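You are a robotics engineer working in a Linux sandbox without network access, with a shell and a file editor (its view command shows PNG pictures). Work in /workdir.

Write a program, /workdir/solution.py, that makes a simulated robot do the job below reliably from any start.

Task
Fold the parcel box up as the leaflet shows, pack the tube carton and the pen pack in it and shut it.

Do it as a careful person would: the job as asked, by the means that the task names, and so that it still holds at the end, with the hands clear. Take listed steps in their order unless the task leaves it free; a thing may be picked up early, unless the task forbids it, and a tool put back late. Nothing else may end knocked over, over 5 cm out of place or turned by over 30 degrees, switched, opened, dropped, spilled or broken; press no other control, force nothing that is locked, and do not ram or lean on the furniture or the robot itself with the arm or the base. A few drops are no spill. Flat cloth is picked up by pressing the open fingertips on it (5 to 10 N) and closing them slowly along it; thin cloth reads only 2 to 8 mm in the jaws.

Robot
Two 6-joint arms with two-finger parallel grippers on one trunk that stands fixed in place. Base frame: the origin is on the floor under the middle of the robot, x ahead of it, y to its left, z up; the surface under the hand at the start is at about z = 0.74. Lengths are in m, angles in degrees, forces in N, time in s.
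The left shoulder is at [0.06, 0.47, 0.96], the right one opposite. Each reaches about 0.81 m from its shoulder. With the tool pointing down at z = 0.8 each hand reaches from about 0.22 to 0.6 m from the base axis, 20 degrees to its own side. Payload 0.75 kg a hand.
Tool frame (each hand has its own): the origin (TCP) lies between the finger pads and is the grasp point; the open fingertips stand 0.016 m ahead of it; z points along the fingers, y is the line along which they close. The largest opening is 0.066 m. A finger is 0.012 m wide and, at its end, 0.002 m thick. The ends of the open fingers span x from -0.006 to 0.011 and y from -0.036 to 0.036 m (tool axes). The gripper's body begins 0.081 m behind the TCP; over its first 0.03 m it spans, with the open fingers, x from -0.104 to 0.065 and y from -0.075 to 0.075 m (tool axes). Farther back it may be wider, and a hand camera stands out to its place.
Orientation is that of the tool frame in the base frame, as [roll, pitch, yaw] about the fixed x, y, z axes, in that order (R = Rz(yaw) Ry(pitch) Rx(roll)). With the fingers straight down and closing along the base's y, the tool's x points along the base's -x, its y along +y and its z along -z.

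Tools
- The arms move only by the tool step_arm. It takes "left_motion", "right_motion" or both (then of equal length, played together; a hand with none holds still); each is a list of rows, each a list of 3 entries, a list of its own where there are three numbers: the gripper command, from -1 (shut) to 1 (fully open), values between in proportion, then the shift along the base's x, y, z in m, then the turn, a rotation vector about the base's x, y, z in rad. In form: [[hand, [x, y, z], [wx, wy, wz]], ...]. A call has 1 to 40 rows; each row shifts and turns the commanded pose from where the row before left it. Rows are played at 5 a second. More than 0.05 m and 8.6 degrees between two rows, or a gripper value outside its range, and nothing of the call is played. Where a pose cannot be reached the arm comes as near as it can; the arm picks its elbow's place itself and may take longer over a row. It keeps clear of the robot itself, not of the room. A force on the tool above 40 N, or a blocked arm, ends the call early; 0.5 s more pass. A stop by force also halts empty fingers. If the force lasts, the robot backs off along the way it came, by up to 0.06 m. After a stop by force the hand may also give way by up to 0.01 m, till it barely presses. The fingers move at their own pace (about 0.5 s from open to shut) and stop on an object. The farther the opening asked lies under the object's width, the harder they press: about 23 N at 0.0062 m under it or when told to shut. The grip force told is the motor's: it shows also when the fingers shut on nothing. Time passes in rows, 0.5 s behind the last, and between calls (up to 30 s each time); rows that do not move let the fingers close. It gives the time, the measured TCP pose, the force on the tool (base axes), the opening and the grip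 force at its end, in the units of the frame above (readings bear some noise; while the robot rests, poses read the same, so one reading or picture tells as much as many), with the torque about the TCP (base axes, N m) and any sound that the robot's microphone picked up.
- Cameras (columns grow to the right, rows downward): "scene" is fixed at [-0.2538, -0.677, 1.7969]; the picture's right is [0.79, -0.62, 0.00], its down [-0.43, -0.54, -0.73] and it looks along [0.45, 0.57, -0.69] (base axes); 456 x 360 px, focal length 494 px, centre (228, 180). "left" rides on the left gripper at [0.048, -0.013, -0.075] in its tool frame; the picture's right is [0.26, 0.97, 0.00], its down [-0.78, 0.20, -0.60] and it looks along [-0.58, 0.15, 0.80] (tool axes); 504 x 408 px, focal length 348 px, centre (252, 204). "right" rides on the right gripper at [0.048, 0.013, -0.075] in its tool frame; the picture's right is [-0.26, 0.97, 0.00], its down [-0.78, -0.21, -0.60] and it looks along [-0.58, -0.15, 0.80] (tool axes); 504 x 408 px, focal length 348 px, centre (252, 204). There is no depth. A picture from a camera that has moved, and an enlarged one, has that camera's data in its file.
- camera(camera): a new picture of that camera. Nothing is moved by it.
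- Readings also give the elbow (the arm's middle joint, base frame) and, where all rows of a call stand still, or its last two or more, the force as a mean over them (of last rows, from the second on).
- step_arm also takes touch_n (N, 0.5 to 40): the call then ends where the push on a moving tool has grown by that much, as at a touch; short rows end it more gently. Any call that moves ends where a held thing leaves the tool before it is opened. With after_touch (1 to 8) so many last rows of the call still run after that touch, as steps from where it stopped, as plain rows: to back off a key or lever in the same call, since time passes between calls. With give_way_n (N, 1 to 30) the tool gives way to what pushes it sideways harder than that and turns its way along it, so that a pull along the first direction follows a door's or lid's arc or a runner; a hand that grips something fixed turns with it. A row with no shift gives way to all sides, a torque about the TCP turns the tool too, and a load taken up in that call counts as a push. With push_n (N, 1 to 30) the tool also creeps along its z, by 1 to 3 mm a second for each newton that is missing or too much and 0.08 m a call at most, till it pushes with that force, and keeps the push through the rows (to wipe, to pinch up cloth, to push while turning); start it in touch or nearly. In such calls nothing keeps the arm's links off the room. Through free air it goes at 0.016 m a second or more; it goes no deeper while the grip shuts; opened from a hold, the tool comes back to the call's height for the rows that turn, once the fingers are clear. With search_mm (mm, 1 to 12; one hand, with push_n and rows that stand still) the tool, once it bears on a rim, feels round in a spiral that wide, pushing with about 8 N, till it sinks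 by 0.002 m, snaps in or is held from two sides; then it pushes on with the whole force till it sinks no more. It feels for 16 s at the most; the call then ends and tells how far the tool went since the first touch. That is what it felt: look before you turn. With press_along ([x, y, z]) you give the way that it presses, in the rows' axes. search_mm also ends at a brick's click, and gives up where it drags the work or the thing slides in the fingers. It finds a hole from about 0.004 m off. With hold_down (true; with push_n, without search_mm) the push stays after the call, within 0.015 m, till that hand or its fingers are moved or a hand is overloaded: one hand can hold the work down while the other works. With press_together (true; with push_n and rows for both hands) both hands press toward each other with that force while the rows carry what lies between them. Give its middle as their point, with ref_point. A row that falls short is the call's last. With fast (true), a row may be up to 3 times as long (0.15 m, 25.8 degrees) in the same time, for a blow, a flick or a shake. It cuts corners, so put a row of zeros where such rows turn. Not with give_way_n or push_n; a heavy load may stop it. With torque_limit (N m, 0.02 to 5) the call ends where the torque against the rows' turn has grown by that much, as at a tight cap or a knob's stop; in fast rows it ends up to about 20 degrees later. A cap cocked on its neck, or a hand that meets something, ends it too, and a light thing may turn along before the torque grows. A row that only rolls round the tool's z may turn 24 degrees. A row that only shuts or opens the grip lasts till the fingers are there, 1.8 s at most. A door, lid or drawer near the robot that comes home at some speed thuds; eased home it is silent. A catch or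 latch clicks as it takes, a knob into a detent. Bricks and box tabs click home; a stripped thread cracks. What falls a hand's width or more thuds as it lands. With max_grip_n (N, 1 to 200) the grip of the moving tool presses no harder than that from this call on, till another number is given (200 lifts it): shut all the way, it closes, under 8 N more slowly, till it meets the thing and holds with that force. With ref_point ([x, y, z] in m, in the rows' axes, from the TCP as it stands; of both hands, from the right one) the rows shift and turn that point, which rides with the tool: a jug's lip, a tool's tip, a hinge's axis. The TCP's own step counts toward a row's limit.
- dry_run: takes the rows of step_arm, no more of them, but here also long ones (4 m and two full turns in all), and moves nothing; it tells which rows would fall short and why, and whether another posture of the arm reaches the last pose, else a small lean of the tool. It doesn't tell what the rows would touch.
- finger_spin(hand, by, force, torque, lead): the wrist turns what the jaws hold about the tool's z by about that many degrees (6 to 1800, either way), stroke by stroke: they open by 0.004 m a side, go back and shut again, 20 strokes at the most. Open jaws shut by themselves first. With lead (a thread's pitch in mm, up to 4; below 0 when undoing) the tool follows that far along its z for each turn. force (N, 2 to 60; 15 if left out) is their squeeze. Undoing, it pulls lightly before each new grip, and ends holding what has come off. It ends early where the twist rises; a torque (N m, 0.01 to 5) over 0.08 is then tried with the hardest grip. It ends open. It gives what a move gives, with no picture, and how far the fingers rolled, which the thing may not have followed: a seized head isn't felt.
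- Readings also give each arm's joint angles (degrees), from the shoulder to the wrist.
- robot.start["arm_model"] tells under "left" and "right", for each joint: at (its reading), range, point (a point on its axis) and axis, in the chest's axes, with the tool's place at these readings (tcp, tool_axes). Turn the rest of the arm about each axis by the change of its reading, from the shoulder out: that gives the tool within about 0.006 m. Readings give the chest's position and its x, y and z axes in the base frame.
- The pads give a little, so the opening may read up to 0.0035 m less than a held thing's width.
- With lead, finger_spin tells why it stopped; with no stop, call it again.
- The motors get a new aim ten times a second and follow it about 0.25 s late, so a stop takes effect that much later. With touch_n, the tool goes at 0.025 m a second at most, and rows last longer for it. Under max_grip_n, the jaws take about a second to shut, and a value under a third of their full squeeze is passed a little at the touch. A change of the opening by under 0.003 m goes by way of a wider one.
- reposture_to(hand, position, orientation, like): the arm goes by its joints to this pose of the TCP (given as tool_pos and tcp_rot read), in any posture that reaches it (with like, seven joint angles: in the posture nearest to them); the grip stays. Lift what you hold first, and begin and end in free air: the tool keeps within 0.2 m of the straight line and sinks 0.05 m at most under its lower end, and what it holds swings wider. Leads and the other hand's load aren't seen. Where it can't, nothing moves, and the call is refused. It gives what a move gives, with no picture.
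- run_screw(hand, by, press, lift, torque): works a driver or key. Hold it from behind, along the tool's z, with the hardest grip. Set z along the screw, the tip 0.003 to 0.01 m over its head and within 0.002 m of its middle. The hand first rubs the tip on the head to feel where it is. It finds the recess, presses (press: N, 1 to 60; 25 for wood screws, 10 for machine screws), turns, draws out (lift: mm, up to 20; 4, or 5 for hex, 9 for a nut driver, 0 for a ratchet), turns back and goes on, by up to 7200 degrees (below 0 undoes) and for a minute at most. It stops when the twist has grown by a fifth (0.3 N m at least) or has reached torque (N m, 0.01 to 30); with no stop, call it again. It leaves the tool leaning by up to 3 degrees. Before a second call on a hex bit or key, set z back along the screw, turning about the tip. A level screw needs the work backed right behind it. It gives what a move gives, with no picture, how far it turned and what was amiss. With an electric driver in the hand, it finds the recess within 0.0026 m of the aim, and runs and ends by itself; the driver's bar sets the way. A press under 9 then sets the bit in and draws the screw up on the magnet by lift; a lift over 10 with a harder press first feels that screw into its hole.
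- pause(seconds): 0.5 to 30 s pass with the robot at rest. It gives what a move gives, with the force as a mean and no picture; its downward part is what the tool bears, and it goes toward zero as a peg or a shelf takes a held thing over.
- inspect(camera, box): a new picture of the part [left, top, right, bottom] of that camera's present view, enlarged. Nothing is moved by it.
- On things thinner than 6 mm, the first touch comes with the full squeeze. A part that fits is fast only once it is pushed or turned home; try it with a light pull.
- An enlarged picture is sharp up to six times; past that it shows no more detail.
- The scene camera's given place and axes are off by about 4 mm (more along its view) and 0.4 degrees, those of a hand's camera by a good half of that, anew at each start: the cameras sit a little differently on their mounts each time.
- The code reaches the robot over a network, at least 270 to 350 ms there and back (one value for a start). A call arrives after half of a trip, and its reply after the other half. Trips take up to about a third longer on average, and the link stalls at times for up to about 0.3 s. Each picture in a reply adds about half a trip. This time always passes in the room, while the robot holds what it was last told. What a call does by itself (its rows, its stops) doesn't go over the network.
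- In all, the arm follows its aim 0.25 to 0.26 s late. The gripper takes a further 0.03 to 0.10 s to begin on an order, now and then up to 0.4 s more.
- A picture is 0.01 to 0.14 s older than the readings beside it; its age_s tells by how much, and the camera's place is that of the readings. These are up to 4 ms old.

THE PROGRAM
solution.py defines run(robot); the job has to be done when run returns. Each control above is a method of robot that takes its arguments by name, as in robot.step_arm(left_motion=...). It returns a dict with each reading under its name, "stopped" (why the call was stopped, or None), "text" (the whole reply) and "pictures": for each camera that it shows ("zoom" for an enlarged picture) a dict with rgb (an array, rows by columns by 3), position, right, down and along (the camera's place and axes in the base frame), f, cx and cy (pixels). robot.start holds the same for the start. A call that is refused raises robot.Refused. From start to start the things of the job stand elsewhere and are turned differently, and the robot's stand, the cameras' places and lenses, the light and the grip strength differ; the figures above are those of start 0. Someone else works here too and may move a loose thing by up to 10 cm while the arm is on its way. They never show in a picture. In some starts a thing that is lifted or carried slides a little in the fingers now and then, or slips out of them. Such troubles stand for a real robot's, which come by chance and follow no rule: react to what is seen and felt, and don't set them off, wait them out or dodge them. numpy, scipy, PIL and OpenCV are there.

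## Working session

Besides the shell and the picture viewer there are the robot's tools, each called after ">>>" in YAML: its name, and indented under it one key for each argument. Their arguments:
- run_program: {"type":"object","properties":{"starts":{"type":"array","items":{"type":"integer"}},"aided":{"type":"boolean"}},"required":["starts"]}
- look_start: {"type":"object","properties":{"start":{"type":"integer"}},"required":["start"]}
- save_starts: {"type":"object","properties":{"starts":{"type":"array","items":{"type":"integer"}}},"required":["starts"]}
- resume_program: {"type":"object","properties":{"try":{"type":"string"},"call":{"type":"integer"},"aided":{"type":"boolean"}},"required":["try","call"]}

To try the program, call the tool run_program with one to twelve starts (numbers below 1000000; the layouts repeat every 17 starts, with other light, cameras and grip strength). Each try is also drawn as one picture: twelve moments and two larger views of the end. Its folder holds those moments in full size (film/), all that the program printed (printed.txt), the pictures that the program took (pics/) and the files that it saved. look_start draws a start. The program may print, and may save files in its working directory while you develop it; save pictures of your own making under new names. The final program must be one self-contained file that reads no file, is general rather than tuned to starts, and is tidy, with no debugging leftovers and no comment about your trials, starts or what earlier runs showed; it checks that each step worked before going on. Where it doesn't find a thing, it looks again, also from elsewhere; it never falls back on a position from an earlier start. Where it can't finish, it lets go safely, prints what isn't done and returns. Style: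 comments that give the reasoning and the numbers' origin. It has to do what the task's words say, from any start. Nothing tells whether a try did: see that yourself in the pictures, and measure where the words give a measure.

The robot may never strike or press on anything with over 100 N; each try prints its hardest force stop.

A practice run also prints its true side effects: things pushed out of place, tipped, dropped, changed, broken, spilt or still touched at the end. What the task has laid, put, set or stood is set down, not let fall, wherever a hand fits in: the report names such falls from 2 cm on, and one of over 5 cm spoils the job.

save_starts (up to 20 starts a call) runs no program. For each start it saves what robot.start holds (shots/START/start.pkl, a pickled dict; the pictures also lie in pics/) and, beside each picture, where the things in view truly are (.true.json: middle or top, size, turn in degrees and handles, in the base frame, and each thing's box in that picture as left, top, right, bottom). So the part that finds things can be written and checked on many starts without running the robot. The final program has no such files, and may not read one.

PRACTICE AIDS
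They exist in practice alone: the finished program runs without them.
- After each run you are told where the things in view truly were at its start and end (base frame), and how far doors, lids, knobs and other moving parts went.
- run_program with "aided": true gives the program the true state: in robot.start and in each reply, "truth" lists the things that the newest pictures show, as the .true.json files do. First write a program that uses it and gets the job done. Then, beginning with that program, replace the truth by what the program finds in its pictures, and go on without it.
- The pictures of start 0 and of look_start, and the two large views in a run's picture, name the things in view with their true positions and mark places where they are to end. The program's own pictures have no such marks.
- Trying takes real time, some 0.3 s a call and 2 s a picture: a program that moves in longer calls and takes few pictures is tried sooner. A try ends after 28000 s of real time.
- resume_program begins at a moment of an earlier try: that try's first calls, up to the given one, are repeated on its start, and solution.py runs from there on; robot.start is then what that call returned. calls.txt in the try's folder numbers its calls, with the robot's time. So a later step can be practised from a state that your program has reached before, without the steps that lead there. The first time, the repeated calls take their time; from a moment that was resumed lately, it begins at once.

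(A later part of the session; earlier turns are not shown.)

```bash
cd /workdir; ls; wc -l src/*.py; cat src/core.py
```

```text
__pycache__
cal63.pkl
cal8.pkl
dev
m.png
m_scene.png
mk.sh
mk2.sh
pics
runs
shots
solution.py
src
src_v64
start0
   109 src/box.py
   217 src/calib.py
   370 src/core.py
    41 src/dev.py
   516 src/fold.py
   466 src/fold_v61.py
   284 src/job.py
   304 src/sight.py
    31 src/x1.py
  2338 total
import contextlib
import itertools
import math
import re

import cv2
import numpy as np
from scipy.optimize import least_squares
from scipy.spatial.transform import Rotation

TABLE = 0.74
UP = np.array([0.0, 0.0, 1.0])


class Trouble(Exception):
    """A step did not work; the message says which."""


def turn(vector):
    return Rotation.from_rotvec(vector).as_matrix()


def turn_vector(matrix):
    return Rotation.from_matrix(matrix).as_rotvec()


def unit(vector):
    return np.asarray(vector, float) / np.linalg.norm(vector)


def sin(degrees):
    return math.sin(math.radians(degrees))


def cos(degrees):
    return math.cos(math.radians(degrees))


def tool_axes(along, side):
    """The tool's orientation: fingers along `along`, camera toward `side`."""
    z = unit(along)
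    x = unit(side - z * np.dot(side, z))
    return np.stack([x, np.cross(z, x), z], 1)


# ---------------------------------------------------------------------------
# The arms
# ---------------------------------------------------------------------------

# Link lengths as in robot.start["arm_model"]. The upper arm has a 60 mm dog-leg.
UPPER_ARM, DOG_LEG, FOREARM, WRIST_TO_TCP = 0.30594, math.atan2(0.06, 0.3), 0.300, 0.1997
SHOULDER = {"left": np.array([0.06, 0.47, 0.96]), "right": np.array([0.06, -0.47, 0.96])}
JOINT_RANGE = np.radians([[-173, 173], [-102, 68], [4, 176], [-173, 173], [-103, 124], [-173, 173]])
WRIST_TO_TOOL = np.array([[0, 0, 1.0], [0, 1, 0], [-1, 0, 0]])
TIP = 0.016         # the fingertips stand this far ahead of the TCP
WIDEST = 0.066
STRETCH = 0.585     # shoulder to wrist with the elbow still bent by 30 degrees
# Measured on the arms: how far each joint trails its aim through friction, and
# its stiffness in N m/rad.
DEAD_BAND = np.radians([0.15, 0.7, 0.45, 0.2, 0.35, 0.3])
STIFFNESS = np.array([73.0, 200, 220, 60, 120, 20])


def rot_x(a):
    c, s = math.cos(a), math.sin(a)
    return np.array([[1, 0, 0], [0, c, -s], [0, s, c]])


def rot_y(a):
    c, s = math.cos(a), math.sin(a)
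    return np.array([[c, 0, s], [0, 1, 0], [-s, 0, c]])


def rot_z(a):
    c, s = math.cos(a), math.sin(a)
    return np.array([[c, -s, 0], [s, c, 0], [0, 0, 1]])


def forward(name, q, jacobian=False):
    """TCP position and orientation (and the Jacobian) for six joint angles."""
    waist = rot_z(q[0])
    elbow = SHOULDER[name] + waist @ rot_y(q[1] + DOG_LEG) @ [0, 0, UPPER_ARM]
    fore = waist @ rot_y(q[1] + q[2] - math.pi / 2)
    wrist = elbow + fore[:, 0] * FOREARM
    rolled = fore @ rot_x(q[3])
    R = rolled @ rot_y(q[4]) @ rot_x(q[5]) @ WRIST_TO_TOOL
    p = wrist + R[:, 2] * WRIST_TO_TCP
    if not jacobian:
        return p, R
    axes = np.array([UP, waist[:, 1], waist[:, 1], fore[:, 0], rolled[:, 1], R[:, 2]])
    pivots = np.array([SHOULDER[name], SHOULDER[name], elbow, wrist, wrist, wrist])
    return np.vstack([np.cross(axes, p - pivots).T, axes.T])


def inverse(name, p, R):
    """Joint angles for a TCP pose, elbow up and wrist bent down; None if out of range."""
    d = p - R[:, 2] * WRIST_TO_TCP - SHOULDER[name]
    out, reach = math.hypot(d[0], d[1]), np.linalg.norm(d)
    if not 0.15 < reach < UPPER_ARM + FOREARM - 0.002:
        return None
    upper = math.atan2(out, d[2]) - math.acos(
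        (UPPER_ARM ** 2 + reach ** 2 - FOREARM ** 2) / (2 * UPPER_ARM * reach))
    waist = math.atan2(d[1], d[0])
    pitch = math.atan2(UPPER_ARM * math.cos(upper) - d[2], out - UPPER_ARM * math.sin(upper))
    M = (rot_z(waist) @ rot_y(pitch)).T @ R @ WRIST_TO_TOOL.T
    q = np.array([waist, upper - DOG_LEG, pitch + math.pi / 2 - upper + DOG_LEG,
                  math.atan2(M[1, 0], -M[2, 0]), math.acos(np.clip(M[0, 0], -1, 1)),
                  math.atan2(M[0, 1], M[0, 2])])
    return q if ((JOINT_RANGE[:, 0] < q) & (q < JOINT_RANGE[:, 1])).all() else None


class Way:
    """A waypoint; what is left out stays as it was.

    `point` is where the middle between the fingertips goes or, with `finger`
    (a direction), the inner edge of the fingertip on that side. `push` is the
    force that the hand is to exert there.
    """

    def __init__(self, point=None, R=None, opening=None, push=None, finger=None, rows=None):
        self.point, self.R, self.opening = point, R, opening
        self.push, self.finger, self.rows = push, finger, rows


def tip_offset(R, opening, finger):
    """From the TCP to the fingertip that a Way names, in the base frame."""
    side = 0 if finger is None else np.sign(R[:, 1] @ finger)
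    return R @ [0, side * max(opening, 0) / 2, TIP]


class Arm:
    """One arm: turns wanted true poses and forces into rows for step_arm.

    Three things stand between command and fingertip. The joints read a little
    wrong (`offsets`, found with the hand camera). They sag (`sag`, learned
    whenever the hand rests in free air). And they trail and give like springs
    with friction, which is added to the command beforehand; that is also how
    the hand is made to push with a given force.
    """

    def __init__(self, name, reading):
        self.name = name
        self.offsets, self.mount = np.zeros(6), np.zeros(6)
        self.sag = np.zeros(6)
        self.drag = np.zeros(6)     # the way each joint last moved, -1 to 1
        self.read(reading)
        self.opening = self.width
        self.restart()
        if "pictures" in reading and name in reading["pictures"]:
            picture = reading["pictures"][name]
            self.grey = np.ones(3)
            self.camera_p = (picture["position"] - self.read_p) @ self.read_R
            self.camera_R = self.read_R.T @ camera_axes(picture)

    def read(self, reading):
        name = self.name
        self.read_p = np.array(reading[name + "_tool_pos"])
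        self.read_R = Rotation.from_euler("xyz", reading[name + "_tcp_rot"], degrees=True).as_matrix()
        q = np.radians(reading[name + "_joint angles"])[[0, 1, 3, 4, 5, 6]]
        self.q = q * [-1, 1, 1, -1, 1, -1] if name == "left" else q     # the left arm reads mirrored
        self.force = np.array(reading[name + "_ft_force"])
        self.width = reading[name + "_grip_width"]
        shift, twist = self.misreading(self.q)
        self.p, self.R = self.read_p + shift, twist @ self.read_R

    def correct(self, offsets, mount):
        """Take on a new calibration; the hand is then to stay where it truly is."""
        self.offsets, self.mount = offsets, mount
        shift, twist = self.misreading(self.q)
        p, R = self.read_p + shift, twist @ self.read_R
        self.aim_p, self.aim_R = self.aim_p + p - self.p, R @ self.R.T @ self.aim_R
        self.p, self.R = p, R

    def misreading(self, q):
        p, R = forward(self.name, q)
        true_p, true_R = forward(self.name, q + self.offsets)
        return true_p - p, true_R @ R.T

    def restart(self):
        """Take the present pose as aim and command, as the robot does after a stop."""
        self.sent_p, self.sent_R = self.read_p.copy(), self.read_R.copy()
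        self.aim_p, self.aim_R, self.push = self.p.copy(), self.R.copy(), np.zeros(3)
        self.want_p, self.want_R, self.want_q = self.read_p.copy(), self.read_R.copy(), self.q.copy()
        self.command = (self.opening, self.sent_p, self.sent_R)
        self.sag = np.zeros(6)

    def tip(self, finger=None):
        return self.p + tip_offset(self.R, self.width, finger)

    def aimed_tip(self, finger=None):
        return self.aim_p + tip_offset(self.aim_R, self.opening, finger)

    def row(self, p, R, opening, push):
        q = inverse(self.name, p, R)
        if q is None:
            raise Trouble(f"the {self.name} hand cannot reach {np.round(p, 3)}")
        self.aim_p, self.aim_R, self.opening, self.push = p, R, opening, push
        shift, twist = self.misreading(q)
        self.want_p, self.want_R = p - shift - self.sag[:3], turn(-self.sag[3:]) @ twist.T @ R
        want_q = inverse(self.name, self.want_p, self.want_R)
        if want_q is not None:
            self.drag = np.clip(self.drag + (want_q - self.want_q) / math.radians(0.1), -1, 1)
            self.want_q = want_q
        J = forward(self.name, q, jacobian=True)
        lead = J @ (DEAD_BAND * self.drag + J[:3].T @ push / STIFFNESS)
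        # The gripper makes steps under 3 mm by way of a wider opening, so they are saved up.
        grip = opening if abs(opening - self.command[0]) > 0.0032 or opening == 0 else self.command[0]
        self.command = (grip, self.want_p + lead[:3], turn(lead[3:]) @ self.want_R)
        return self.command

    def send(self, command):
        """The row of step_arm that takes the robot's commanded pose on to `command`."""
        grip, p, R = command
        shift, twist = p - self.sent_p, turn_vector(R @ self.sent_R.T)
        part = 1 / max(1, np.linalg.norm(shift) / 0.049, np.linalg.norm(twist) / math.radians(8.5))
        self.sent_p, self.sent_R = self.sent_p + part * shift, turn(part * twist) @ self.sent_R
        return [float(np.clip(2 * grip / WIDEST - 1, -1, 1)), (part * shift).tolist(), (part * twist).tolist()]

    def rows(self, ways, step):
        """Commands through the waypoints, `step` metres, 6 degrees and 4 N a row at most."""
        rows = []
        for way in ways:
            R0, opening0, push0 = self.aim_R, self.opening, self.push
            point0 = self.aimed_tip(way.finger)
            point = point0 if way.point is None else np.asarray(way.point, float)
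            twist = np.zeros(3) if way.R is None else turn_vector(way.R @ R0.T)
            opening = opening0 if way.opening is None else way.opening
            push = push0 if way.push is None else np.asarray(way.push, float)
            count = way.rows or math.ceil(max(1, np.linalg.norm(point - point0) / step,
                                              np.linalg.norm(twist) / math.radians(6),
                                              np.linalg.norm(push - push0) / 4))
            for part in np.arange(1, count + 1) / count:
                R, now = turn(twist * part) @ R0, opening0 + (opening - opening0) * part
                p = point0 + (point - point0) * part - tip_offset(R, now, way.finger)
                rows.append(self.row(p, R, now, push0 + (push - push0) * part))
        return rows

    def reachable(self, point, R):
        """`point` for the fingertips, drawn level toward the shoulder if the arm would be at full stretch."""
        wrist = point - R[:, 2] * (TIP + WRIST_TO_TCP) - SHOULDER[self.name]
        excess = max(1 - math.sqrt(STRETCH ** 2 - wrist[2] ** 2) / np.linalg.norm(wrist[:2]), 0)
        return point - excess * np.r_[wrist[:2], 0]

    def reaches(self, point, R):
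        return np.allclose(self.reachable(point, R), point)

    def swing(self, way):
        """Waypoints to `way` along a straight line in joint space, which keeps the wrist in range."""
        opening = self.opening if way.opening is None else way.opening
        goal = way.point - tip_offset(way.R, opening, way.finger)
        q0, q1 = inverse(self.name, self.aim_p, self.aim_R), inverse(self.name, goal, way.R)
        if q0 is None or q1 is None:
            raise Trouble(f"the {self.name} hand cannot reach {np.round(goal, 3)}")
        count = math.ceil(max(1, np.abs(q1 - q0).max() / 0.1))
        ways = []
        for part in np.arange(1, count + 1) / count:
            p, R = forward(self.name, q0 + (q1 - q0) * part)
            p[2] = max(p[2], min(self.aim_p[2], goal[2]))
            ways.append(Way(p + R[:, 2] * TIP, R, opening))
        return ways

    def learn_sag(self):
        # Only most of the error is taken up: joints that reverse overshoot a little.
        sag = np.r_[self.read_p - self.want_p, turn_vector(self.read_R @ self.want_R.T)]
        self.sag += 0.75 * (sag - self.sag)


class Rig:
    """Both arms."""

    def __init__(self, robot):
        self.robot = robot
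        self.arms = {name: Arm(name, robot.start) for name in SHOULDER}
        self.reply, self.clicks = robot.start, 0

    def note(self, reply):
        self.reply = reply
        self.clicks += reply["text"].partition("heard:")[2].count("click")
        for arm in self.arms.values():
            arm.read(reply)

    def move(self, plans, step=0.03):
        """Play {arm: waypoints} together. Raises Trouble if the robot stops the call."""
        saved = {arm: dict(vars(arm)) for arm in plans}
        try:
            rows = {arm: arm.rows([ways] if isinstance(ways, Way) else ways, step)
                    for arm, ways in plans.items()}
        except Trouble:
            for arm in plans:
                vars(arm).update(saved[arm])
            raise
        count, done = max(map(len, rows.values())), 0
        while done < count:
            part = range(done, min(done + 40, count))
            self.note(self.robot.step_arm(**{
                arm.name + "_motion": [arm.send(own[min(i, len(own) - 1)]) for i in part]
                for arm, own in rows.items()}))
            done = part.stop
            short = [line for line in self.reply["text"].splitlines() if "out of reach" in line]
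            why = self.reply["stopped"] or (short[0] if short else "")
            if "held thing left" in why:
                # Card that slides out from between two pushing fingers counts as
                # lost. Both hands then rest where they are: go on from there.
                row = re.search(r"row (\d+)", why)
                done = part.start + int(row[1]) if row else done
                count = max(count, done + 2)
                for arm in self.arms.values():
                    arm.sent_p, arm.sent_R = arm.read_p, arm.read_R
                    rows.setdefault(arm, [arm.command])
            elif why:
                for arm in self.arms.values():
                    arm.restart()
                raise Trouble(why)

    def settle(self, *arms, within=0.0012):
        """In free air: learn the sag and close in on the aim."""
        for _ in range(3):
            for arm in arms:
                if np.linalg.norm(arm.force) > 12:
                    raise Trouble(f"the {arm.name} hand met something on its way")
                arm.learn_sag()
            off = [arm for arm in arms
                   if np.linalg.norm(arm.tip() - arm.aimed_tip()) > within
                   or np.linalg.norm(turn_vector(arm.R @ arm.aim_R.T)) > 0.025]
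            if not off:
                return
            self.move({arm: Way(rows=2) for arm in off})
            arms = off

    def insist(self, directions, most, within=0.001):
        """Push each of {arm: direction} harder, up to `most` newtons, till it is at its aim that way."""
        for _ in range(6):
            plans = {}
            for arm, direction in directions.items():
                short = (arm.aimed_tip() - arm.tip()) @ direction
                give = np.sum((direction @ forward(arm.name, arm.q, jacobian=True)[:3]) ** 2 / STIFFNESS)
                now = arm.push @ direction
                more = np.clip(now + 0.9 * short / give, 0, most) - now
                if abs(short) > within and abs(more) > 0.1:
                    plans[arm] = Way(push=arm.push + more * direction, rows=2)
            if not plans:
                return
            self.move(plans)

    def travel(self, plans, height, within=0.0012):
        """Take {arm: waypoint} up to `height` above the table, across and down to the waypoint."""
        moves = {}
        for arm, way in plans.items():
            saved = dict(vars(arm))
            start = arm.aimed_tip()
            ways = [Way(push=np.zeros(3))] if arm.push.any() else []
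            if start[2] < TABLE + height:
                ways.append(Way(arm.reachable(np.r_[start[:2], TABLE + height], arm.aim_R)))
            try:
                arm.rows(ways, 0.03)
                above = arm.reachable(np.r_[way.point[:2], max(way.point[2], TABLE + height)], way.R)
                ways += arm.swing(Way(above, way.R, way.opening, finger=way.finger))
            finally:
                vars(arm).update(saved)
            moves[arm] = ways + [Way(way.point, finger=way.finger)]
        self.move(moves)
        self.settle(*plans, within=within)

    def pause(self, seconds):
        self.note(self.robot.pause(seconds=seconds))

    def picture(self, camera):
        return self.robot.camera(camera=camera)["pictures"][camera]
```

```bash
cd /workdir; cat src/fold.py
```

```text
# ---------------------------------------------------------------------------
# Folding
# ---------------------------------------------------------------------------
# A crease yields at about 0.25 N m and springs back to about 0.7 of the angle
# that it was folded to, less 15 degrees: to stand square, a panel has to go to
# 145 degrees or more. Creep under load adds some degrees. Points are given as
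# (u, v, z) in the box's frame, in mm, and forces in N.

NO_PUSH = np.zeros(3)
HOLD_N = 18         # the table's friction (0.45) then holds the blank against 8 N
HOOK = 52           # where the crease under the front wall's top rests after 110 degrees
PARK = {"left": np.array([0.25, 0.50, 0.98]), "right": np.array([0.25, -0.45, 0.98])}
DOWN = tool_axes(-UP, np.array([-1.0, 0, 0]))
SHUT = [Way(opening=0, rows=1), Way(rows=3)]    # the jaws take three rows to get there


def opened(opening):
    return [Way(opening=opening, rows=1), Way(rows=2)]


class Folder:
    """The moves that fold the blank. One hand holds it down while the other works.

    Each move notes in the box the angles that it should have left; a look has to confirm them.
    """

    def __init__(self, rig):
        self.rig, self.box = rig, None

    def hand(self, end):
        """The hand at the front wall's end (1) or at the lid's end (-1) of the blank."""
        return self.rig.arms["left" if end * self.box.flip > 0 else "right"]

    def park(self, *arms):
        self.rig.travel({arm: Way(PARK[arm.name], DOWN) for arm in arms or self.rig.arms.values()}, 0.2, within=1)

    def press(self, arm, u, v, force=HOLD_N):
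        """From just above, set the shut fingertips on the card and bear down."""
        self.rig.move({arm: [Way(self.box.at(u, v, CARD + 5)), Way(push=-force * UP), Way(rows=2)]}, 0.004)

    def hold(self, holder, u, v, lean=-42, force=13):
        """Set the holding hand down at (u, v), leaning out of the other's way, or move it there."""
        box, rig = self.box, self.rig
        above = Way(box.at(u, v, 18), box.hand(0, lean), 0)
        if holder.push.any():
            rig.move({holder: [Way(push=NO_PUSH), Way(holder.aimed_tip() + 0.012 * UP), above]}, 0.015)
            rig.settle(holder, within=0.002)
        else:
            rig.travel({holder: above}, 0.08, within=0.002)
        self.press(holder, u, v, force)

    def release(self, arm):
        """Stop bearing down and lift the fingertips clear."""
        self.rig.move({arm: [Way(push=NO_PUSH), Way(arm.aimed_tip() + 0.012 * UP)]}, 0.01)

    def grip(self, arm, what):
        """Shut the jaws on card, which reads 1.6 mm or more in them."""
        self.rig.move({arm: [Way(opening=0, push=NO_PUSH, rows=1), Way(rows=3)]})
        if arm.width < 0.001:
            raise Trouble(f"the {what} is not in the jaws")

    def drag(self, place):
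        """Slide the open blank to a new place under the fingertips of both hands, or of the one that reaches it."""
        box, rig = self.box, self.rig
        spots = {arm: v for arm, v in ((self.hand(1), 35), (self.hand(-1), -215)) if arm.reaches(box.at(0, v, 0), DOWN)}
        if not spots:
            raise Trouble("the blank is out of reach")
        rig.travel({arm: Way(box.at(0, v, 16), DOWN, 0) for arm, v in spots.items()}, 0.08, within=0.003)
        rig.move({arm: [Way(box.at(0, v, CARD + 3)), Way(push=-8 * UP), Way(rows=2)] for arm, v in spots.items()}, 0.004)
        self.tell("on", *spots)
        rows = math.ceil(max(np.linalg.norm(Box(*place).at(0, v, 0) - box.at(0, v, 0)) for v in spots.values()) / 0.008)
        plans = {}
        for arm, v in spots.items():
            path = np.array([Box(*each).at(0, v, CARD + 3) for each in np.linspace(box.place, place, rows + 1)])
            plans[arm] = [Way(point, push=3.5 * step / max(np.linalg.norm(step), 0.001) - 8 * UP, rows=1)
                          for point, step in zip(path[1:], np.diff(path, axis=0))]
            plans[arm] += [Way(rows=2), Way(push=NO_PUSH, rows=3), Way(path[-1] + 0.02 * UP, rows=2)]
        rig.move(plans)
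        box.place = place

    # The side walls. Card that lies flat gives no edge to get under, and a side
    # wall's crease is too stiff to be lifted by friction on its edge. An ear's
    # crease is a quarter as long: the ear is lifted first and serves as a handle.

    def grip_ear(self, s):
        """Prise up the front ear on the far (1) or the near (-1) side by its cut end, and grip it once it stands."""
        box, rig = self.box, self.rig
        arm, holder = self.hand(1), self.hand(-1)
        ear, out, spot = SIDE_NAME[s] + " front ear", box.along(0, 1, 0), (46 if s > 0 else -58, -25)

        def at(angle, radius=58):
            return box.arc(ear, angle, radius, 109 * s) + 0.0017 * UP

        rig.travel({arm: Way(at(0, 68) + 0.01 * UP, box.hand(0, 10), 0.045, finger=out),
                    holder: Way(box.at(*spot, 16), box.hand(0, -42), 0)}, 0.08)
        self.press(holder, *spot)
        if box.angle[ear] < 15:
            # The finger bears on the table, so that it cannot miss the edge, and then
            # on the edge with 14 N, of which friction (0.4) gives enough to lift it.
            rig.move({arm: [Way(at(0, 63), finger=out), Way(push=-6 * UP)]}, 0.003)
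            rig.move({arm: [Way(push=-5 * out - 6 * UP), Way(at(0), finger=out),
                            Way(push=-14 * out - 6 * UP, rows=3), Way(push=-14 * out, rows=3)],
                      holder: [Way(rows=3), Way(push=7 * out - HOLD_N * UP, rows=4)]}, 0.003)
            rig.move({arm: [Way(at(angle), finger=out, push=force * box.normal(ear, angle + 90) + 2.5 * box.normal(ear, angle))
                            for angle, force in ((14, 14), (28, 13), (40, 11), (50, 8))]}, 0.002)
            self.tell("prised", arm, holder)
            rig.move({arm: [Way(at(50, 66), finger=out, push=NO_PUSH), Way(box.at(109 * s, 146, 30), finger=out)],
                      holder: Way(push=-HOLD_N * UP, rows=4)}, 0.008)
        # The ear now rests at about 25 degrees: come in under it and stand it up between the jaws.
        box.angle[ear] = 88
        rig.move({arm: [Way(box.at(109 * s, 146, 7), finger=out, rows=3), Way(box.at(109 * s, 130, 9), finger=out)]
                       + [Way(at(angle) - 0.018 * UP, finger=out, push=-2 * out) for angle in (40, 55)]
                       + [Way(box.on(ear, 109 * s, 119), box.hand(0, 0))]}, 0.005)
        self.grip(arm, ear)
        self.tell("gripped", arm)

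    def pull_side(self, s):
        """Tip a side wall up by its gripped ear, so that it keeps a bend. The ear cannot turn in the pads."""
        box, rig = self.box, self.rig
        arm, holder = self.hand(1), self.hand(-1)
        side, ear = SIDE_NAME[s] + " side", SIDE_NAME[s] + " front ear"

        def at(angle, force):
            box.angle[side] = angle
            return Way(box.on(ear, 109 * s, 119), box.hand(-0.8 * angle * s, 0), push=force * box.normal(side, angle + 30))

        rig.move({arm: [at(angle, 4) for angle in (15, 30, 45, 60)],
                  holder: Way(push=box.along(2 * s, 0, -HOLD_N), rows=4)}, 0.004)
        self.tell("pulled", arm, holder)
        rig.move({arm: [at(30, 0), *opened(0.045), Way(box.at(80 * s, 85, 75))],
                  holder: Way(push=-HOLD_N * UP, rows=4)}, 0.008)
        box.angle[side], box.angle[ear] = 25, 48

    def fold_side(self, s):
        box, rig = self.box, self.rig
        arm, holder = self.hand(1), self.hand(-1)
        side, out = SIDE_NAME[s] + " side", box.along(s, 0, 0)
        if box.angle[side] < 15:
            self.grip_ear(s)
            self.pull_side(s)
        self.hold(holder, -30 * s, 0, force=HOLD_N)
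        rig.travel({arm: Way(box.at(144 * s, 60, 8), box.hand(8 * s, 0, (0, -s)), 0.06, finger=out)}, 0.075, within=0.002)
        rig.move({arm: [Way(box.arc(side, angle, 45, 60) - 0.012 * UP, finger=out, push=-force * out)
                        for angle, force in ((25, 2), (45, 5), (60, 7), (75, 7))]}, 0.005)
        self.tell("75", arm)

        # The bent ear would meet the base and block the wall at square. So the hand
        # rolls about the outer finger, and the inner one sweeps the ear straight again.
        def rolled(angle):
            return Way(box.at(s * (93 + 10 * sin(angle)), 66, 31), box.hand(0, 0, (-sin(angle), -s * cos(angle))), 0.045,
                       -8 * out, finger=box.along(s * cos(angle), -sin(angle), 0))

        rig.move({arm: rolled(0)}, 0.003)
        rig.move({arm: [rolled(angle) for angle in (15, 30, 45, 60, 75, 92)] + [Way(rows=2)]}, 0.003)
        self.tell("straight", arm)
        rig.move({arm: [rolled(angle) for angle in range(60, -1, -15)]}, 0.006)

        # At 147 degrees the ears lie on the front and back walls: the side goes no farther.
        def over(angle, force, lift=0.0, opening=None):
            return Way(box.arc(side, angle, 33, 62) + (0.0017 + lift) * UP, opening=opening, finger=out,
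                       push=force * box.normal(side, angle))

        rig.move({arm: [over(angle, 7, opening=0.025) for angle in np.linspace(90, 147, 7)] + [Way(rows=2)]}, 0.004)
        self.tell("over", arm)
        rig.insist({arm: box.normal(side, 147)}, 11, within=0.0015)
        rig.pause(8)
        self.tell(f"insisted {arm.push}", arm, holder)
        rig.move({arm: [over(angle, 0) for angle in np.linspace(147, 70, 7)] + [over(70, 0, 0.04)]}, 0.01)
        self.release(holder)
        box.angle[side], box.angle[SIDE_NAME[s] + " front ear"] = 87, -5

    def fold_ears(self, end, ears):
        """Grip each of `ears` at the front (1) or the back (-1), turn it in to 143 degrees and let it spring back."""
        box, rig = self.box, self.rig
        arm, holder = self.hand(end), self.hand(-end)
        spot, radius = (0, -50 * end), 39 if end > 0 else 34
        for ear in ears:
            s = 1 if ear.startswith("far") else -1
            start = box.angle[ear] if box.angle[ear] > 15 else -10

            def at(angle, opening=None, force=0.0):
                R = box.hand(0, 6 * end, (-sin(angle), s * end * cos(angle)))
                return Way(box.arc(ear, angle, radius, 113 * s, -CARD / 2), R, opening, force * box.normal(ear, angle))

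            plans = {arm: at(start, 0.05)}
            if not holder.push.any():
                plans[holder] = Way(box.at(*spot, 16), box.hand(0, -40 * end), 0)
            rig.travel(plans, 0.07, within=0.002)
            if holder in plans:
                self.press(holder, *spot)
            self.grip(arm, ear)
            rig.move({arm: [at(angle, force=2) for angle in np.linspace(start + 10, 143, 12)] + [Way(rows=2)]}, 0.008)
            rig.pause(3)
            self.tell(ear, arm)
            box.angle[ear] = 83
            rig.move({arm: [at(angle) for angle in np.linspace(130, 85, 4)] + opened(0.03) + [Way(at(85).point + 0.045 * UP)]}, 0.014)
        self.release(holder)

    # The front wall. Its top and the inner wall are first creased into a hook on
    # the table; rolled on an upright wall they would push the ears over.

    def curl_front(self):
        box, rig = self.box, self.rig
        arm, holder = self.hand(1), self.hand(-1)
        out = box.along(0, 1, 0)

        def at(roll, radius=36, u=0):
            return box.arc("top", roll, radius, u, np.interp(roll, [0, 90, 180], [1, 4, 7]))

        if box.angle["top"] < 25:
            # The blank is lifted by its near wall, so that a finger fits under the inner wall.
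            # A leaning finger that touched the table would dig in: it stays 8 mm above it.
            wall = box.arc("near side", box.angle["near side"], 22, 0, -CARD / 2)
            rig.travel({holder: Way(wall, box.hand(0, -15, (0, -1)), 0.05),
                        arm: Way(box.at(-35, 195, 10), box.hand(0, 54), WIDEST, finger=out)}, 0.08)
            self.grip(holder, "near side")
            rig.move({holder: Way(wall + 0.036 * UP)}, 0.008)
            rig.move({arm: [Way(box.at(-35, 195, 8), finger=out), Way(box.at(-35, 157, 8), finger=out)]}, 0.008)
            rig.move({holder: [Way(wall + 0.006 * UP), *opened(0.04), Way(rows=1), Way(wall + 0.04 * UP)]}, 0.008)
            self.tell("down", holder, arm)
            self.hold(holder, 0, 113)
            rig.move({arm: [Way(at(roll, 36, -35), finger=out, push=8 * box.normal("top", roll)) for roll in range(15, 76, 15)]}, 0.004)
            self.tell("roll 75", arm, holder)
            rig.move({arm: [Way(at(30, 36, -35), finger=out, push=NO_PUSH), Way(at(20, 85, -35), finger=out),
                            Way(at(15, 70), box.hand(0, 42), 0)]}, 0.012)
            rig.settle(arm, within=0.002)
        else:
            rig.travel({arm: Way(at(15, 70), box.hand(0, 42), 0)}, 0.08, within=0.002)
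            self.hold(holder, 0, 113)
        rig.move({arm: [Way(at(15))] + [Way(at(roll), push=8 * box.normal("top", roll)) for roll in np.linspace(40, 110, 6)]
                       + [Way(rows=3)]}, 0.005)
        self.tell("roll 110", arm, holder)
        rig.move({arm: [Way(at(roll), push=NO_PUSH) for roll in (80, 45)] + [Way(box.at(0, 185, 28))]}, 0.01)
        self.release(holder)
        box.angle["top"] = HOOK

    def lift_hook(self):
        """Grip the hook and raise it, so that the front wall keeps a bend and a finger fits under it."""
        box, rig = self.box, self.rig
        arm = self.hand(1)

        def at(front, radius, opening=None):
            box.angle["front"] = front
            lean = max(90 - HOOK - front, 0)
            return Way(box.arc("top", 90 - lean - front, radius, 0, -CARD / 2), box.hand(0, lean), opening)

        rig.travel({arm: at(0, 65, 0.032)}, 0.09)
        rig.move({arm: at(0, 24)}, 0.006)
        self.grip(arm, "inner wall")
        rig.move({arm: [at(front, 24) for front in (10, 20, 30, 40, 48, 56)]}, 0.006)
        self.tell("hook up", arm)
        rig.move({arm: [at(40, 24), at(24, 24), *opened(0.032), Way(rows=1), at(24, 70)]}, 0.01)
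        box.angle["front"] = 18

    def lock_front(self):
        """Roll the front wall over the ears between two fingers, and push its tabs into their slots."""
        box, rig = self.box, self.rig
        arm, holder = self.hand(1), self.hand(-1)
        out = box.along(0, 1, 0)

        def hooked(front, roll):
            """Where the inner fingertip meets the inner wall, and the way that it pushes. Roll is top plus inner."""
            box.angle["front"], box.angle["top"] = front, min(roll - 5, 95)
            inner = roll - box.angle["top"]
            return box.arc("inner", inner, 31, 0), box.normal("inner", inner)

        def claw(front, roll, lean, squeeze=0.0):
            """The inner finger on the inner wall, the outer one behind the front wall."""
            (point, down), across = hooked(front, roll), box.along(0, cos(lean), -sin(lean))
            normal = box.normal("front", front)
            width = ((box.arc("front", front, 0, 0) - point) @ normal) / (across @ normal)
            push = np.interp(roll, [52, 100], [0, 6]) * down + np.interp(roll, [52, 100, 180], [4, 1, 8]) * normal
            return Way(point + width * across, box.hand(0, lean), width - squeeze, push, finger=out)

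        self.hold(holder, 0, -15)
        if box.angle["front"] < 35 or box.angle["top"] + box.angle["inner"] < 85:
            box.angle.update(top=HOOK, inner=0)
            if box.angle["front"] < 12:
                self.lift_hook()
                rig.move({arm: Way(box.at(0, 185, 75))}, 0.01)
            else:
                rig.travel({arm: Way(box.at(0, 185, 75), box.hand(0, 20), 0.032)}, 0.1, within=0.003)
            rig.move({arm: [Way(box.at(0, 175, 60), box.hand(0, 55), 0.05, finger=-out),
                            Way(box.arc("top", HOOK, 36, 0, 14), finger=-out)]}, 0.01)
            rig.settle(arm)
            rig.move({arm: [Way(point, finger=-out, push=force * down)
                            for front, roll, force in ((20, 58, 0), (32, 78, 4), (45, 100, 7))
                            for point, down in [hooked(front, roll)]]}, 0.004)
            self.tell("hooked", arm, holder)
            # The hook is eased while the wall rises, to clear the ears' tips, and the
            # wall waits at 80 degrees till the hook lies over them.
            for way in ((47, 100, 56), (56, 88, 56), (66, 76, 56), (78, 70, 51), (79, 85, 37), (80, 100, 22), (87, 98, 17), (88, 112, 8)):
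                rig.move({arm: claw(*way)}, 0.003)
        else:
            # The wall has been rolled before and has sprung half open again.
            wide = claw(55, 115, 40, -0.012)
            rig.travel({arm: Way(wide.point - 0.04 * wide.R[:, 2], wide.R, wide.opening, finger=out)}, 0.1, within=0.002)
            rig.move({arm: [Way(wide.point, finger=out), claw(70, 115, 25), claw(88, 112, 8)]}, 0.003)
        self.tell("88/112", arm)
        rig.move({holder: [Way(push=NO_PUSH), Way(box.at(0, -10, 14)), Way(box.at(0, -80, 70))]}, 0.015)
        for way in ((89, 125, 2, 0.001), (90, 140, -3, 0.002), (90, 155, -6, 0.003), (90, 168, -6, 0.004), (90, 180, -6, 0.004)):
            rig.move({arm: claw(*way)}, 0.003)
        rig.move({arm: [Way(opening=0, push=NO_PUSH, rows=1), Way(rows=5)]})
        self.tell("pinched", arm)
        box.angle.update(front=90, top=85, inner=95)
        # The tabs ride on the base till the pinching fingers draw the inner wall down, with about 25 N.
        start, clicks = arm.aimed_tip(), rig.clicks
        for depth in range(4, 17, 2):
            rig.move({arm: [Way(start - depth / 1000 * UP, push=-1.3 * depth * UP), Way(rows=2)]}, 0.002)
            if rig.clicks > clicks or arm.force[2] > 31:
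                break
        rig.move({arm: [Way(start, push=NO_PUSH, rows=2), Way(rows=2), *opened(0.03), Way(box.at(0, 78, 70))]}, 0.01)
        self.tell("let go", arm)

    def seat_tabs(self, force):
        """Press on the wall's top over each tab, which drives it fully home."""
        box, rig = self.box, self.rig
        arm = self.hand(1)
        for u in -50, 50:
            rig.travel({arm: Way(box.at(u, 77, 58), box.hand(0, 0), 0)}, 0.058)
            rig.move({arm: [Way(box.at(u, 77, 51)), Way(push=-force * UP), Way(rows=3)]}, 0.004)
            self.tell("seated", arm)
            self.release(arm)
        box.angle.update(top=90, inner=90)

    def grip_front(self):
        """Take the locked front wall in the jaws, as a handle for the whole box."""
        box, arm = self.box, self.hand(1)
        self.rig.travel({arm: Way(box.at(0, 78, 24), box.hand(0, 0), 0.04)}, 0.09, within=0.002)
        self.grip(arm, "front wall")

    def slide(self, place):
        """Slide the box to a new place by its front wall."""
        box = self.box
        self.grip_front()
        box.place = place
        self.rig.move({self.hand(1): [Way(box.at(0, 78, 24), box.hand(0, 0)), Way(rows=2),
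                                      *opened(0.04), Way(box.at(0, 78, 75))]}, 0.012)

    # The back wall and the lid. Raised all the way the back wall springs back to 38
    # degrees, where nothing would back the lid while its wings are folded. So it first
    # gets a slight bend, by which the lid hovers and a finger fits under wings and flap.

    def bend_back(self):
        box, rig = self.box, self.rig
        arm, holder = self.hand(-1), self.hand(1)
        out = box.along(0, -1, 0)
        rig.travel({arm: Way(box.at(0, -335, 9), box.hand(0, -54), WIDEST, finger=out)}, 0.08, within=0.002)
        self.grip_front()
        # Tilted by 6 degrees, the box lifts the flap's end off the table.
        rig.move({holder: [Way(box.at(0, 81, 25), box.hand(0, 6), rows=4), Way(rows=2)]})
        rig.move({arm: Way(box.at(0, -294, 9), finger=out)}, 0.008)
        rig.move({holder: [Way(box.at(0, 78, 24), box.hand(0, 0), rows=3), *opened(0.04)]})
        self.hold(holder, 0, -40, 10)
        rig.move({arm: [Way(box.arc("back", angle, 205, 0), finger=out, push=2 * box.normal("back", angle))
                        for angle in range(8, 41, 8)] + [Way(rows=3)]}, 0.01)
        self.tell("bent", holder, arm)
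        rig.move({arm: [Way(box.arc("back", 20, 205, 0), finger=out, push=NO_PUSH),
                        Way(box.at(0, -290, 20), finger=out), Way(box.at(0, -335, 20), finger=out)]}, 0.015)
        self.release(holder)
        box.angle["back"] = 8

    def pin_lid(self, u, v_outside, v_under, spot):
        """Lay a finger under the hovering lid's rim and press the lid flat. Gives the box as it then lies."""
        box, rig = self.box, self.rig
        arm, holder, out = self.hand(-1), self.hand(1), box.along(0, -1, 0)
        rig.travel({arm: Way(box.at(u, v_outside, 9), box.hand(0, -54), WIDEST, finger=out),
                    holder: Way(box.on("lid", *spot, 15), box.hand(0, 25), 0)}, 0.1, within=0.002)
        rig.move({arm: Way(box.at(u, v_under, 9), finger=out)}, 0.01)
        self.press(holder, *spot, 20)
        self.tell("flat", holder, arm)
        flat = box.copy()
        flat.angle.update(back=0, lid=0)
        return flat

    def unpin_lid(self, spot):
        self.rig.move({self.hand(1): [Way(push=NO_PUSH), Way(self.box.on("lid", *spot, 18))]}, 0.01)

    def fold_wing(self, s):
        """Fold a wing to about 165 degrees: it then rests just past square and enters the box unguided."""
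        rig, arm, holder = self.rig, self.hand(-1), self.hand(1)
        wing, spot = SIDE_NAME[s] + " wing", (35 * s, -202)
        box = self.pin_lid(123 * s, -290, -246, spot)
        rear, inward = box.along(0, -1, 0), box.along(-s, 0, 0)
        anchor = holder.tip() - box.at(0, 0, 0)

        def at(angle, force, gap=2):
            # The finger's flank, 8 mm beside its middle, bears on the wing's rear corner.
            point = box.arc(wing, angle, np.interp(angle, [45, 100], [30, 24]), -243, gap + 8 * sin(angle))
            # As the hand rises, its upper finger closes in, away from the holder.
            opening = min(arm.opening, np.interp(angle, [45, 105], [WIDEST, 0.042]))
            return Way(point, opening=opening, push=force * box.normal(wing, angle), finger=rear)

        def fold(angles, force):
            # The arms are soft sideways: the holder pushes back, and tells how far the box has slid all the same.
            rig.move({arm: [at(angle, force) for angle in angles] + [Way(rows=2)],
                      holder: Way(push=box.along(6 * s, -3, -20), rows=4)}, 0.004)
            self.tell(f"{angles[-1]}", holder, arm)
            box.place[:2] = (holder.tip() - anchor)[:2]
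            rig.move({arm: [at(angles[-1], force), Way(rows=2)]}, 0.004)
            rig.insist({arm: inward}, 14, within=0.003)
            self.tell(f"  insisted {box.local(arm.aimed_tip())} {arm.push}", holder, arm)

        # The lower of the open fingers lifts the wing; the shut fingers, which clear the holder, fold it over.
        fold((45, 65, 85, 105), 9)
        rig.move({arm: [at(70, 0, 6), Way(box.at(131 * s, -243, 20), box.hand(0, -45), finger=rear),
                        Way(opening=0, finger=rear, rows=4), Way(box.at(131 * s, -243, 9), finger=rear), Way(rows=1)]}, 0.008)
        self.tell("shut", holder, arm)
        fold((55, 70, 90, 115), 8)
        fold((135, 156), 7)
        rig.move({arm: [at(angle, 0, 4) for angle in (135, 110, 85)]
                       + [Way(box.at(110 * s, -270, 50)), Way(box.at(110 * s, -315, 70))],
                  holder: Way(push=-20 * UP, rows=4)}, 0.01)
        self.box.place = box.place
        self.unpin_lid(spot)
        self.box.angle[wing] = 98

    def fold_flap(self):
        """Fold the flap so that it rests at 65 degrees: its spring against the front wall is what keeps the lid shut."""
        rig, arm = self.rig, self.hand(-1)
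        box = self.pin_lid(0, -335, -302, (0, -205))
        out = box.along(0, -1, 0)

        def at(angle, radius, gap, force, R=None):
            return Way(box.arc("flap", angle, radius, 0, gap), R, push=force * box.normal("flap", angle), finger=out)

        rig.move({arm: [at(angle, 23, 0, 7) for angle in (45, 65, 85)] + [Way(rows=2)]}, 0.003)
        self.tell("85", arm)
        rig.move({arm: [at(60, 25, 6, 0), at(30, 45, 6, 0), at(30, 50, 6, 0, box.hand(0, -45)),
                        Way(opening=0, finger=out, rows=4), Way(rows=2)]}, 0.008)
        rig.move({arm: [at(40, 25, 3, 0)] + [at(angle, 23, 2, 7) for angle in (60, 80, 100, 132)]}, 0.004)
        self.tell("over", arm)
        rig.move({arm: [at(angle, 26, 4, 0) for angle in (110, 85, 60)] + [Way(box.at(0, -305, 50)), Way(box.at(0, -315, 70))]}, 0.01)
        self.unpin_lid((0, -205))
        self.box.angle["flap"] = 66

    def steady(self):
        """Grip the near wall at its front end and bear down, with the hand leaning out of the lid's way."""
        box, rig, holder = self.box, self.rig, self.hand(1)
        rig.travel({holder: Way(box.at(-91.3, 27, 35), box.hand(0, 49, (0, 1)), 0.04)}, 0.09, within=0.002)
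        self.grip(holder, "near side")
        rig.move({holder: [Way(push=-10 * UP), Way(rows=2)]})

    def unsteady(self):
        self.rig.move({self.hand(1): [Way(push=NO_PUSH), *opened(0.025), Way(self.box.at(-91.3, 120, 100))]}, 0.015)

    def raise_back(self):
        """Lift the lid till the back wall stands square, and let it down to where the wall springs back."""
        box, rig = self.box, self.rig
        arm, out = self.hand(-1), box.along(0, -1, 0)
        self.steady()
        rig.travel({arm: Way(box.at(0, -335, 35), box.hand(0, -54), WIDEST, finger=out)}, 0.1, within=0.002)
        rig.move({arm: [Way(box.at(0, -292, 10), finger=out), Way(box.at(0, -260, 10), finger=out)]}, 0.01)

        def at(back, lid, gap=0):
            box.angle.update(back=back, lid=lid)
            return Way(box.arc("lid", lid, 128, 0, gap), finger=out)

        rig.move({arm: [at(*way) for way in ((15, 8), (30, 20), (45, 25), (60, 25), (75, 25), (90, 25))] + [Way(rows=3)]}, 0.012)
        self.tell("back up", arm)
        rig.move({arm: [at(75, 15), at(55, 10), at(38, 8, 15),
                        Way(at(38, 8, 15).point + 0.06 * out + 0.045 * UP, finger=out)]}, 0.015)
        self.unsteady()

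    def shut(self):
        """Bring the lid over, tuck its flap in behind the front wall and press it home."""
        box, rig = self.box, self.rig
        arm, tucker = self.hand(-1), self.hand(1)
        out, back0, lid0 = box.along(0, 1, 0), box.angle["back"], box.angle["lid"]
        self.steady()

        def at(back, lid, lean=45, gap=0):
            box.angle.update(back=max(back, back0), lid=max(lid, lid0))
            return Way(box.arc("lid", box.angle["lid"], 100, 0, gap), box.hand(0, -lean), 0)

        near = at(0, 0, 72, 15)
        rig.travel({arm: Way(near.point - 0.09 * near.R[:, 2], near.R, 0)}, 0.1, within=0.003)
        rig.move({arm: [near, at(48, 16, 72), at(62, 20, 65), at(76, 22, 58), at(90, 26, 50), at(90, 38), at(90, 49)]}, 0.008)
        self.tell("49", arm, tucker)
        # From here on the push on the lid holds the box down, and the steadying hand is in the flap's way.
        self.unsteady()
        rig.move({arm: [at(90, 55), at(90, 64)]}, 0.005)

        def claw(lid, flap, gap=0.0, force=None):
            """The inner finger on the lid, the outer one on the flap."""
            box.angle.update(back=88, lid=lid)
            return Way(box.arc("flap", flap, 25, 0, gap), box.hand(0, 25), 0.038,
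                       None if force is None else force * box.normal("flap", 100), finger=out)

        flap = box.angle["flap"]
        rig.travel({tucker: claw(54, flap, 4)}, 0.15, within=0.003)
        rig.move({tucker: [claw(71, flap, 2), Way(rows=2)]}, 0.006)
        rig.settle(tucker)
        self.tell("taken", arm, tucker)
        # The other hand is now free to back the box, which the push on the flap would slide away.
        rig.move({arm: [Way(box.at(0, -20, 110)), Way(box.at(0, -105, 75)), Way(box.at(0, -98, 38))]}, 0.015)
        rig.settle(arm)
        rig.move({arm: [Way(box.at(0, -83, 38)), Way(rows=2)]}, 0.004)
        rig.move({tucker: [claw(70, 85, 0, 2), claw(71, 105, 0, 3), Way(rows=2)], arm: Way(push=3 * out, rows=5)}, 0.003)
        rig.insist({arm: out, tucker: -out}, 8, within=0.0015)
        self.tell("flap in", arm, tucker)
        # At 80 degrees the flap's edge is 10 mm down behind the wall. The outer finger
        # lets it go and passes outside the wall, while the inner one takes the lid home.
        rig.move({tucker: [claw(76, 105), claw(80, 105), Way(rows=2)]}, 0.003)
        self.tell("80", arm, tucker)
        finger = tucker.aimed_tip(-out)
        rig.move({tucker: [Way(finger, box.hand(0, 8), 0.06, NO_PUSH, finger=-out, rows=7), Way(rows=2)]})
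        self.tell("eased", arm, tucker)
        rig.move({tucker: [Way(box.at(0, 36, 49), push=-4 * UP, finger=-out), Way(rows=2)]}, 0.003)
        rig.pause(8)
        self.tell("home", arm, tucker)
        rig.move({tucker: [Way(push=NO_PUSH), Way(box.at(0, 36, 90), finger=-out)]}, 0.008)
        self.tell("top off", arm, tucker)
        rig.move({arm: [Way(push=NO_PUSH), Way(box.at(0, -120, 50))]}, 0.008)
        self.tell("back off", arm, tucker)
        box.angle.update(back=88, lid=93, flap=85)
```

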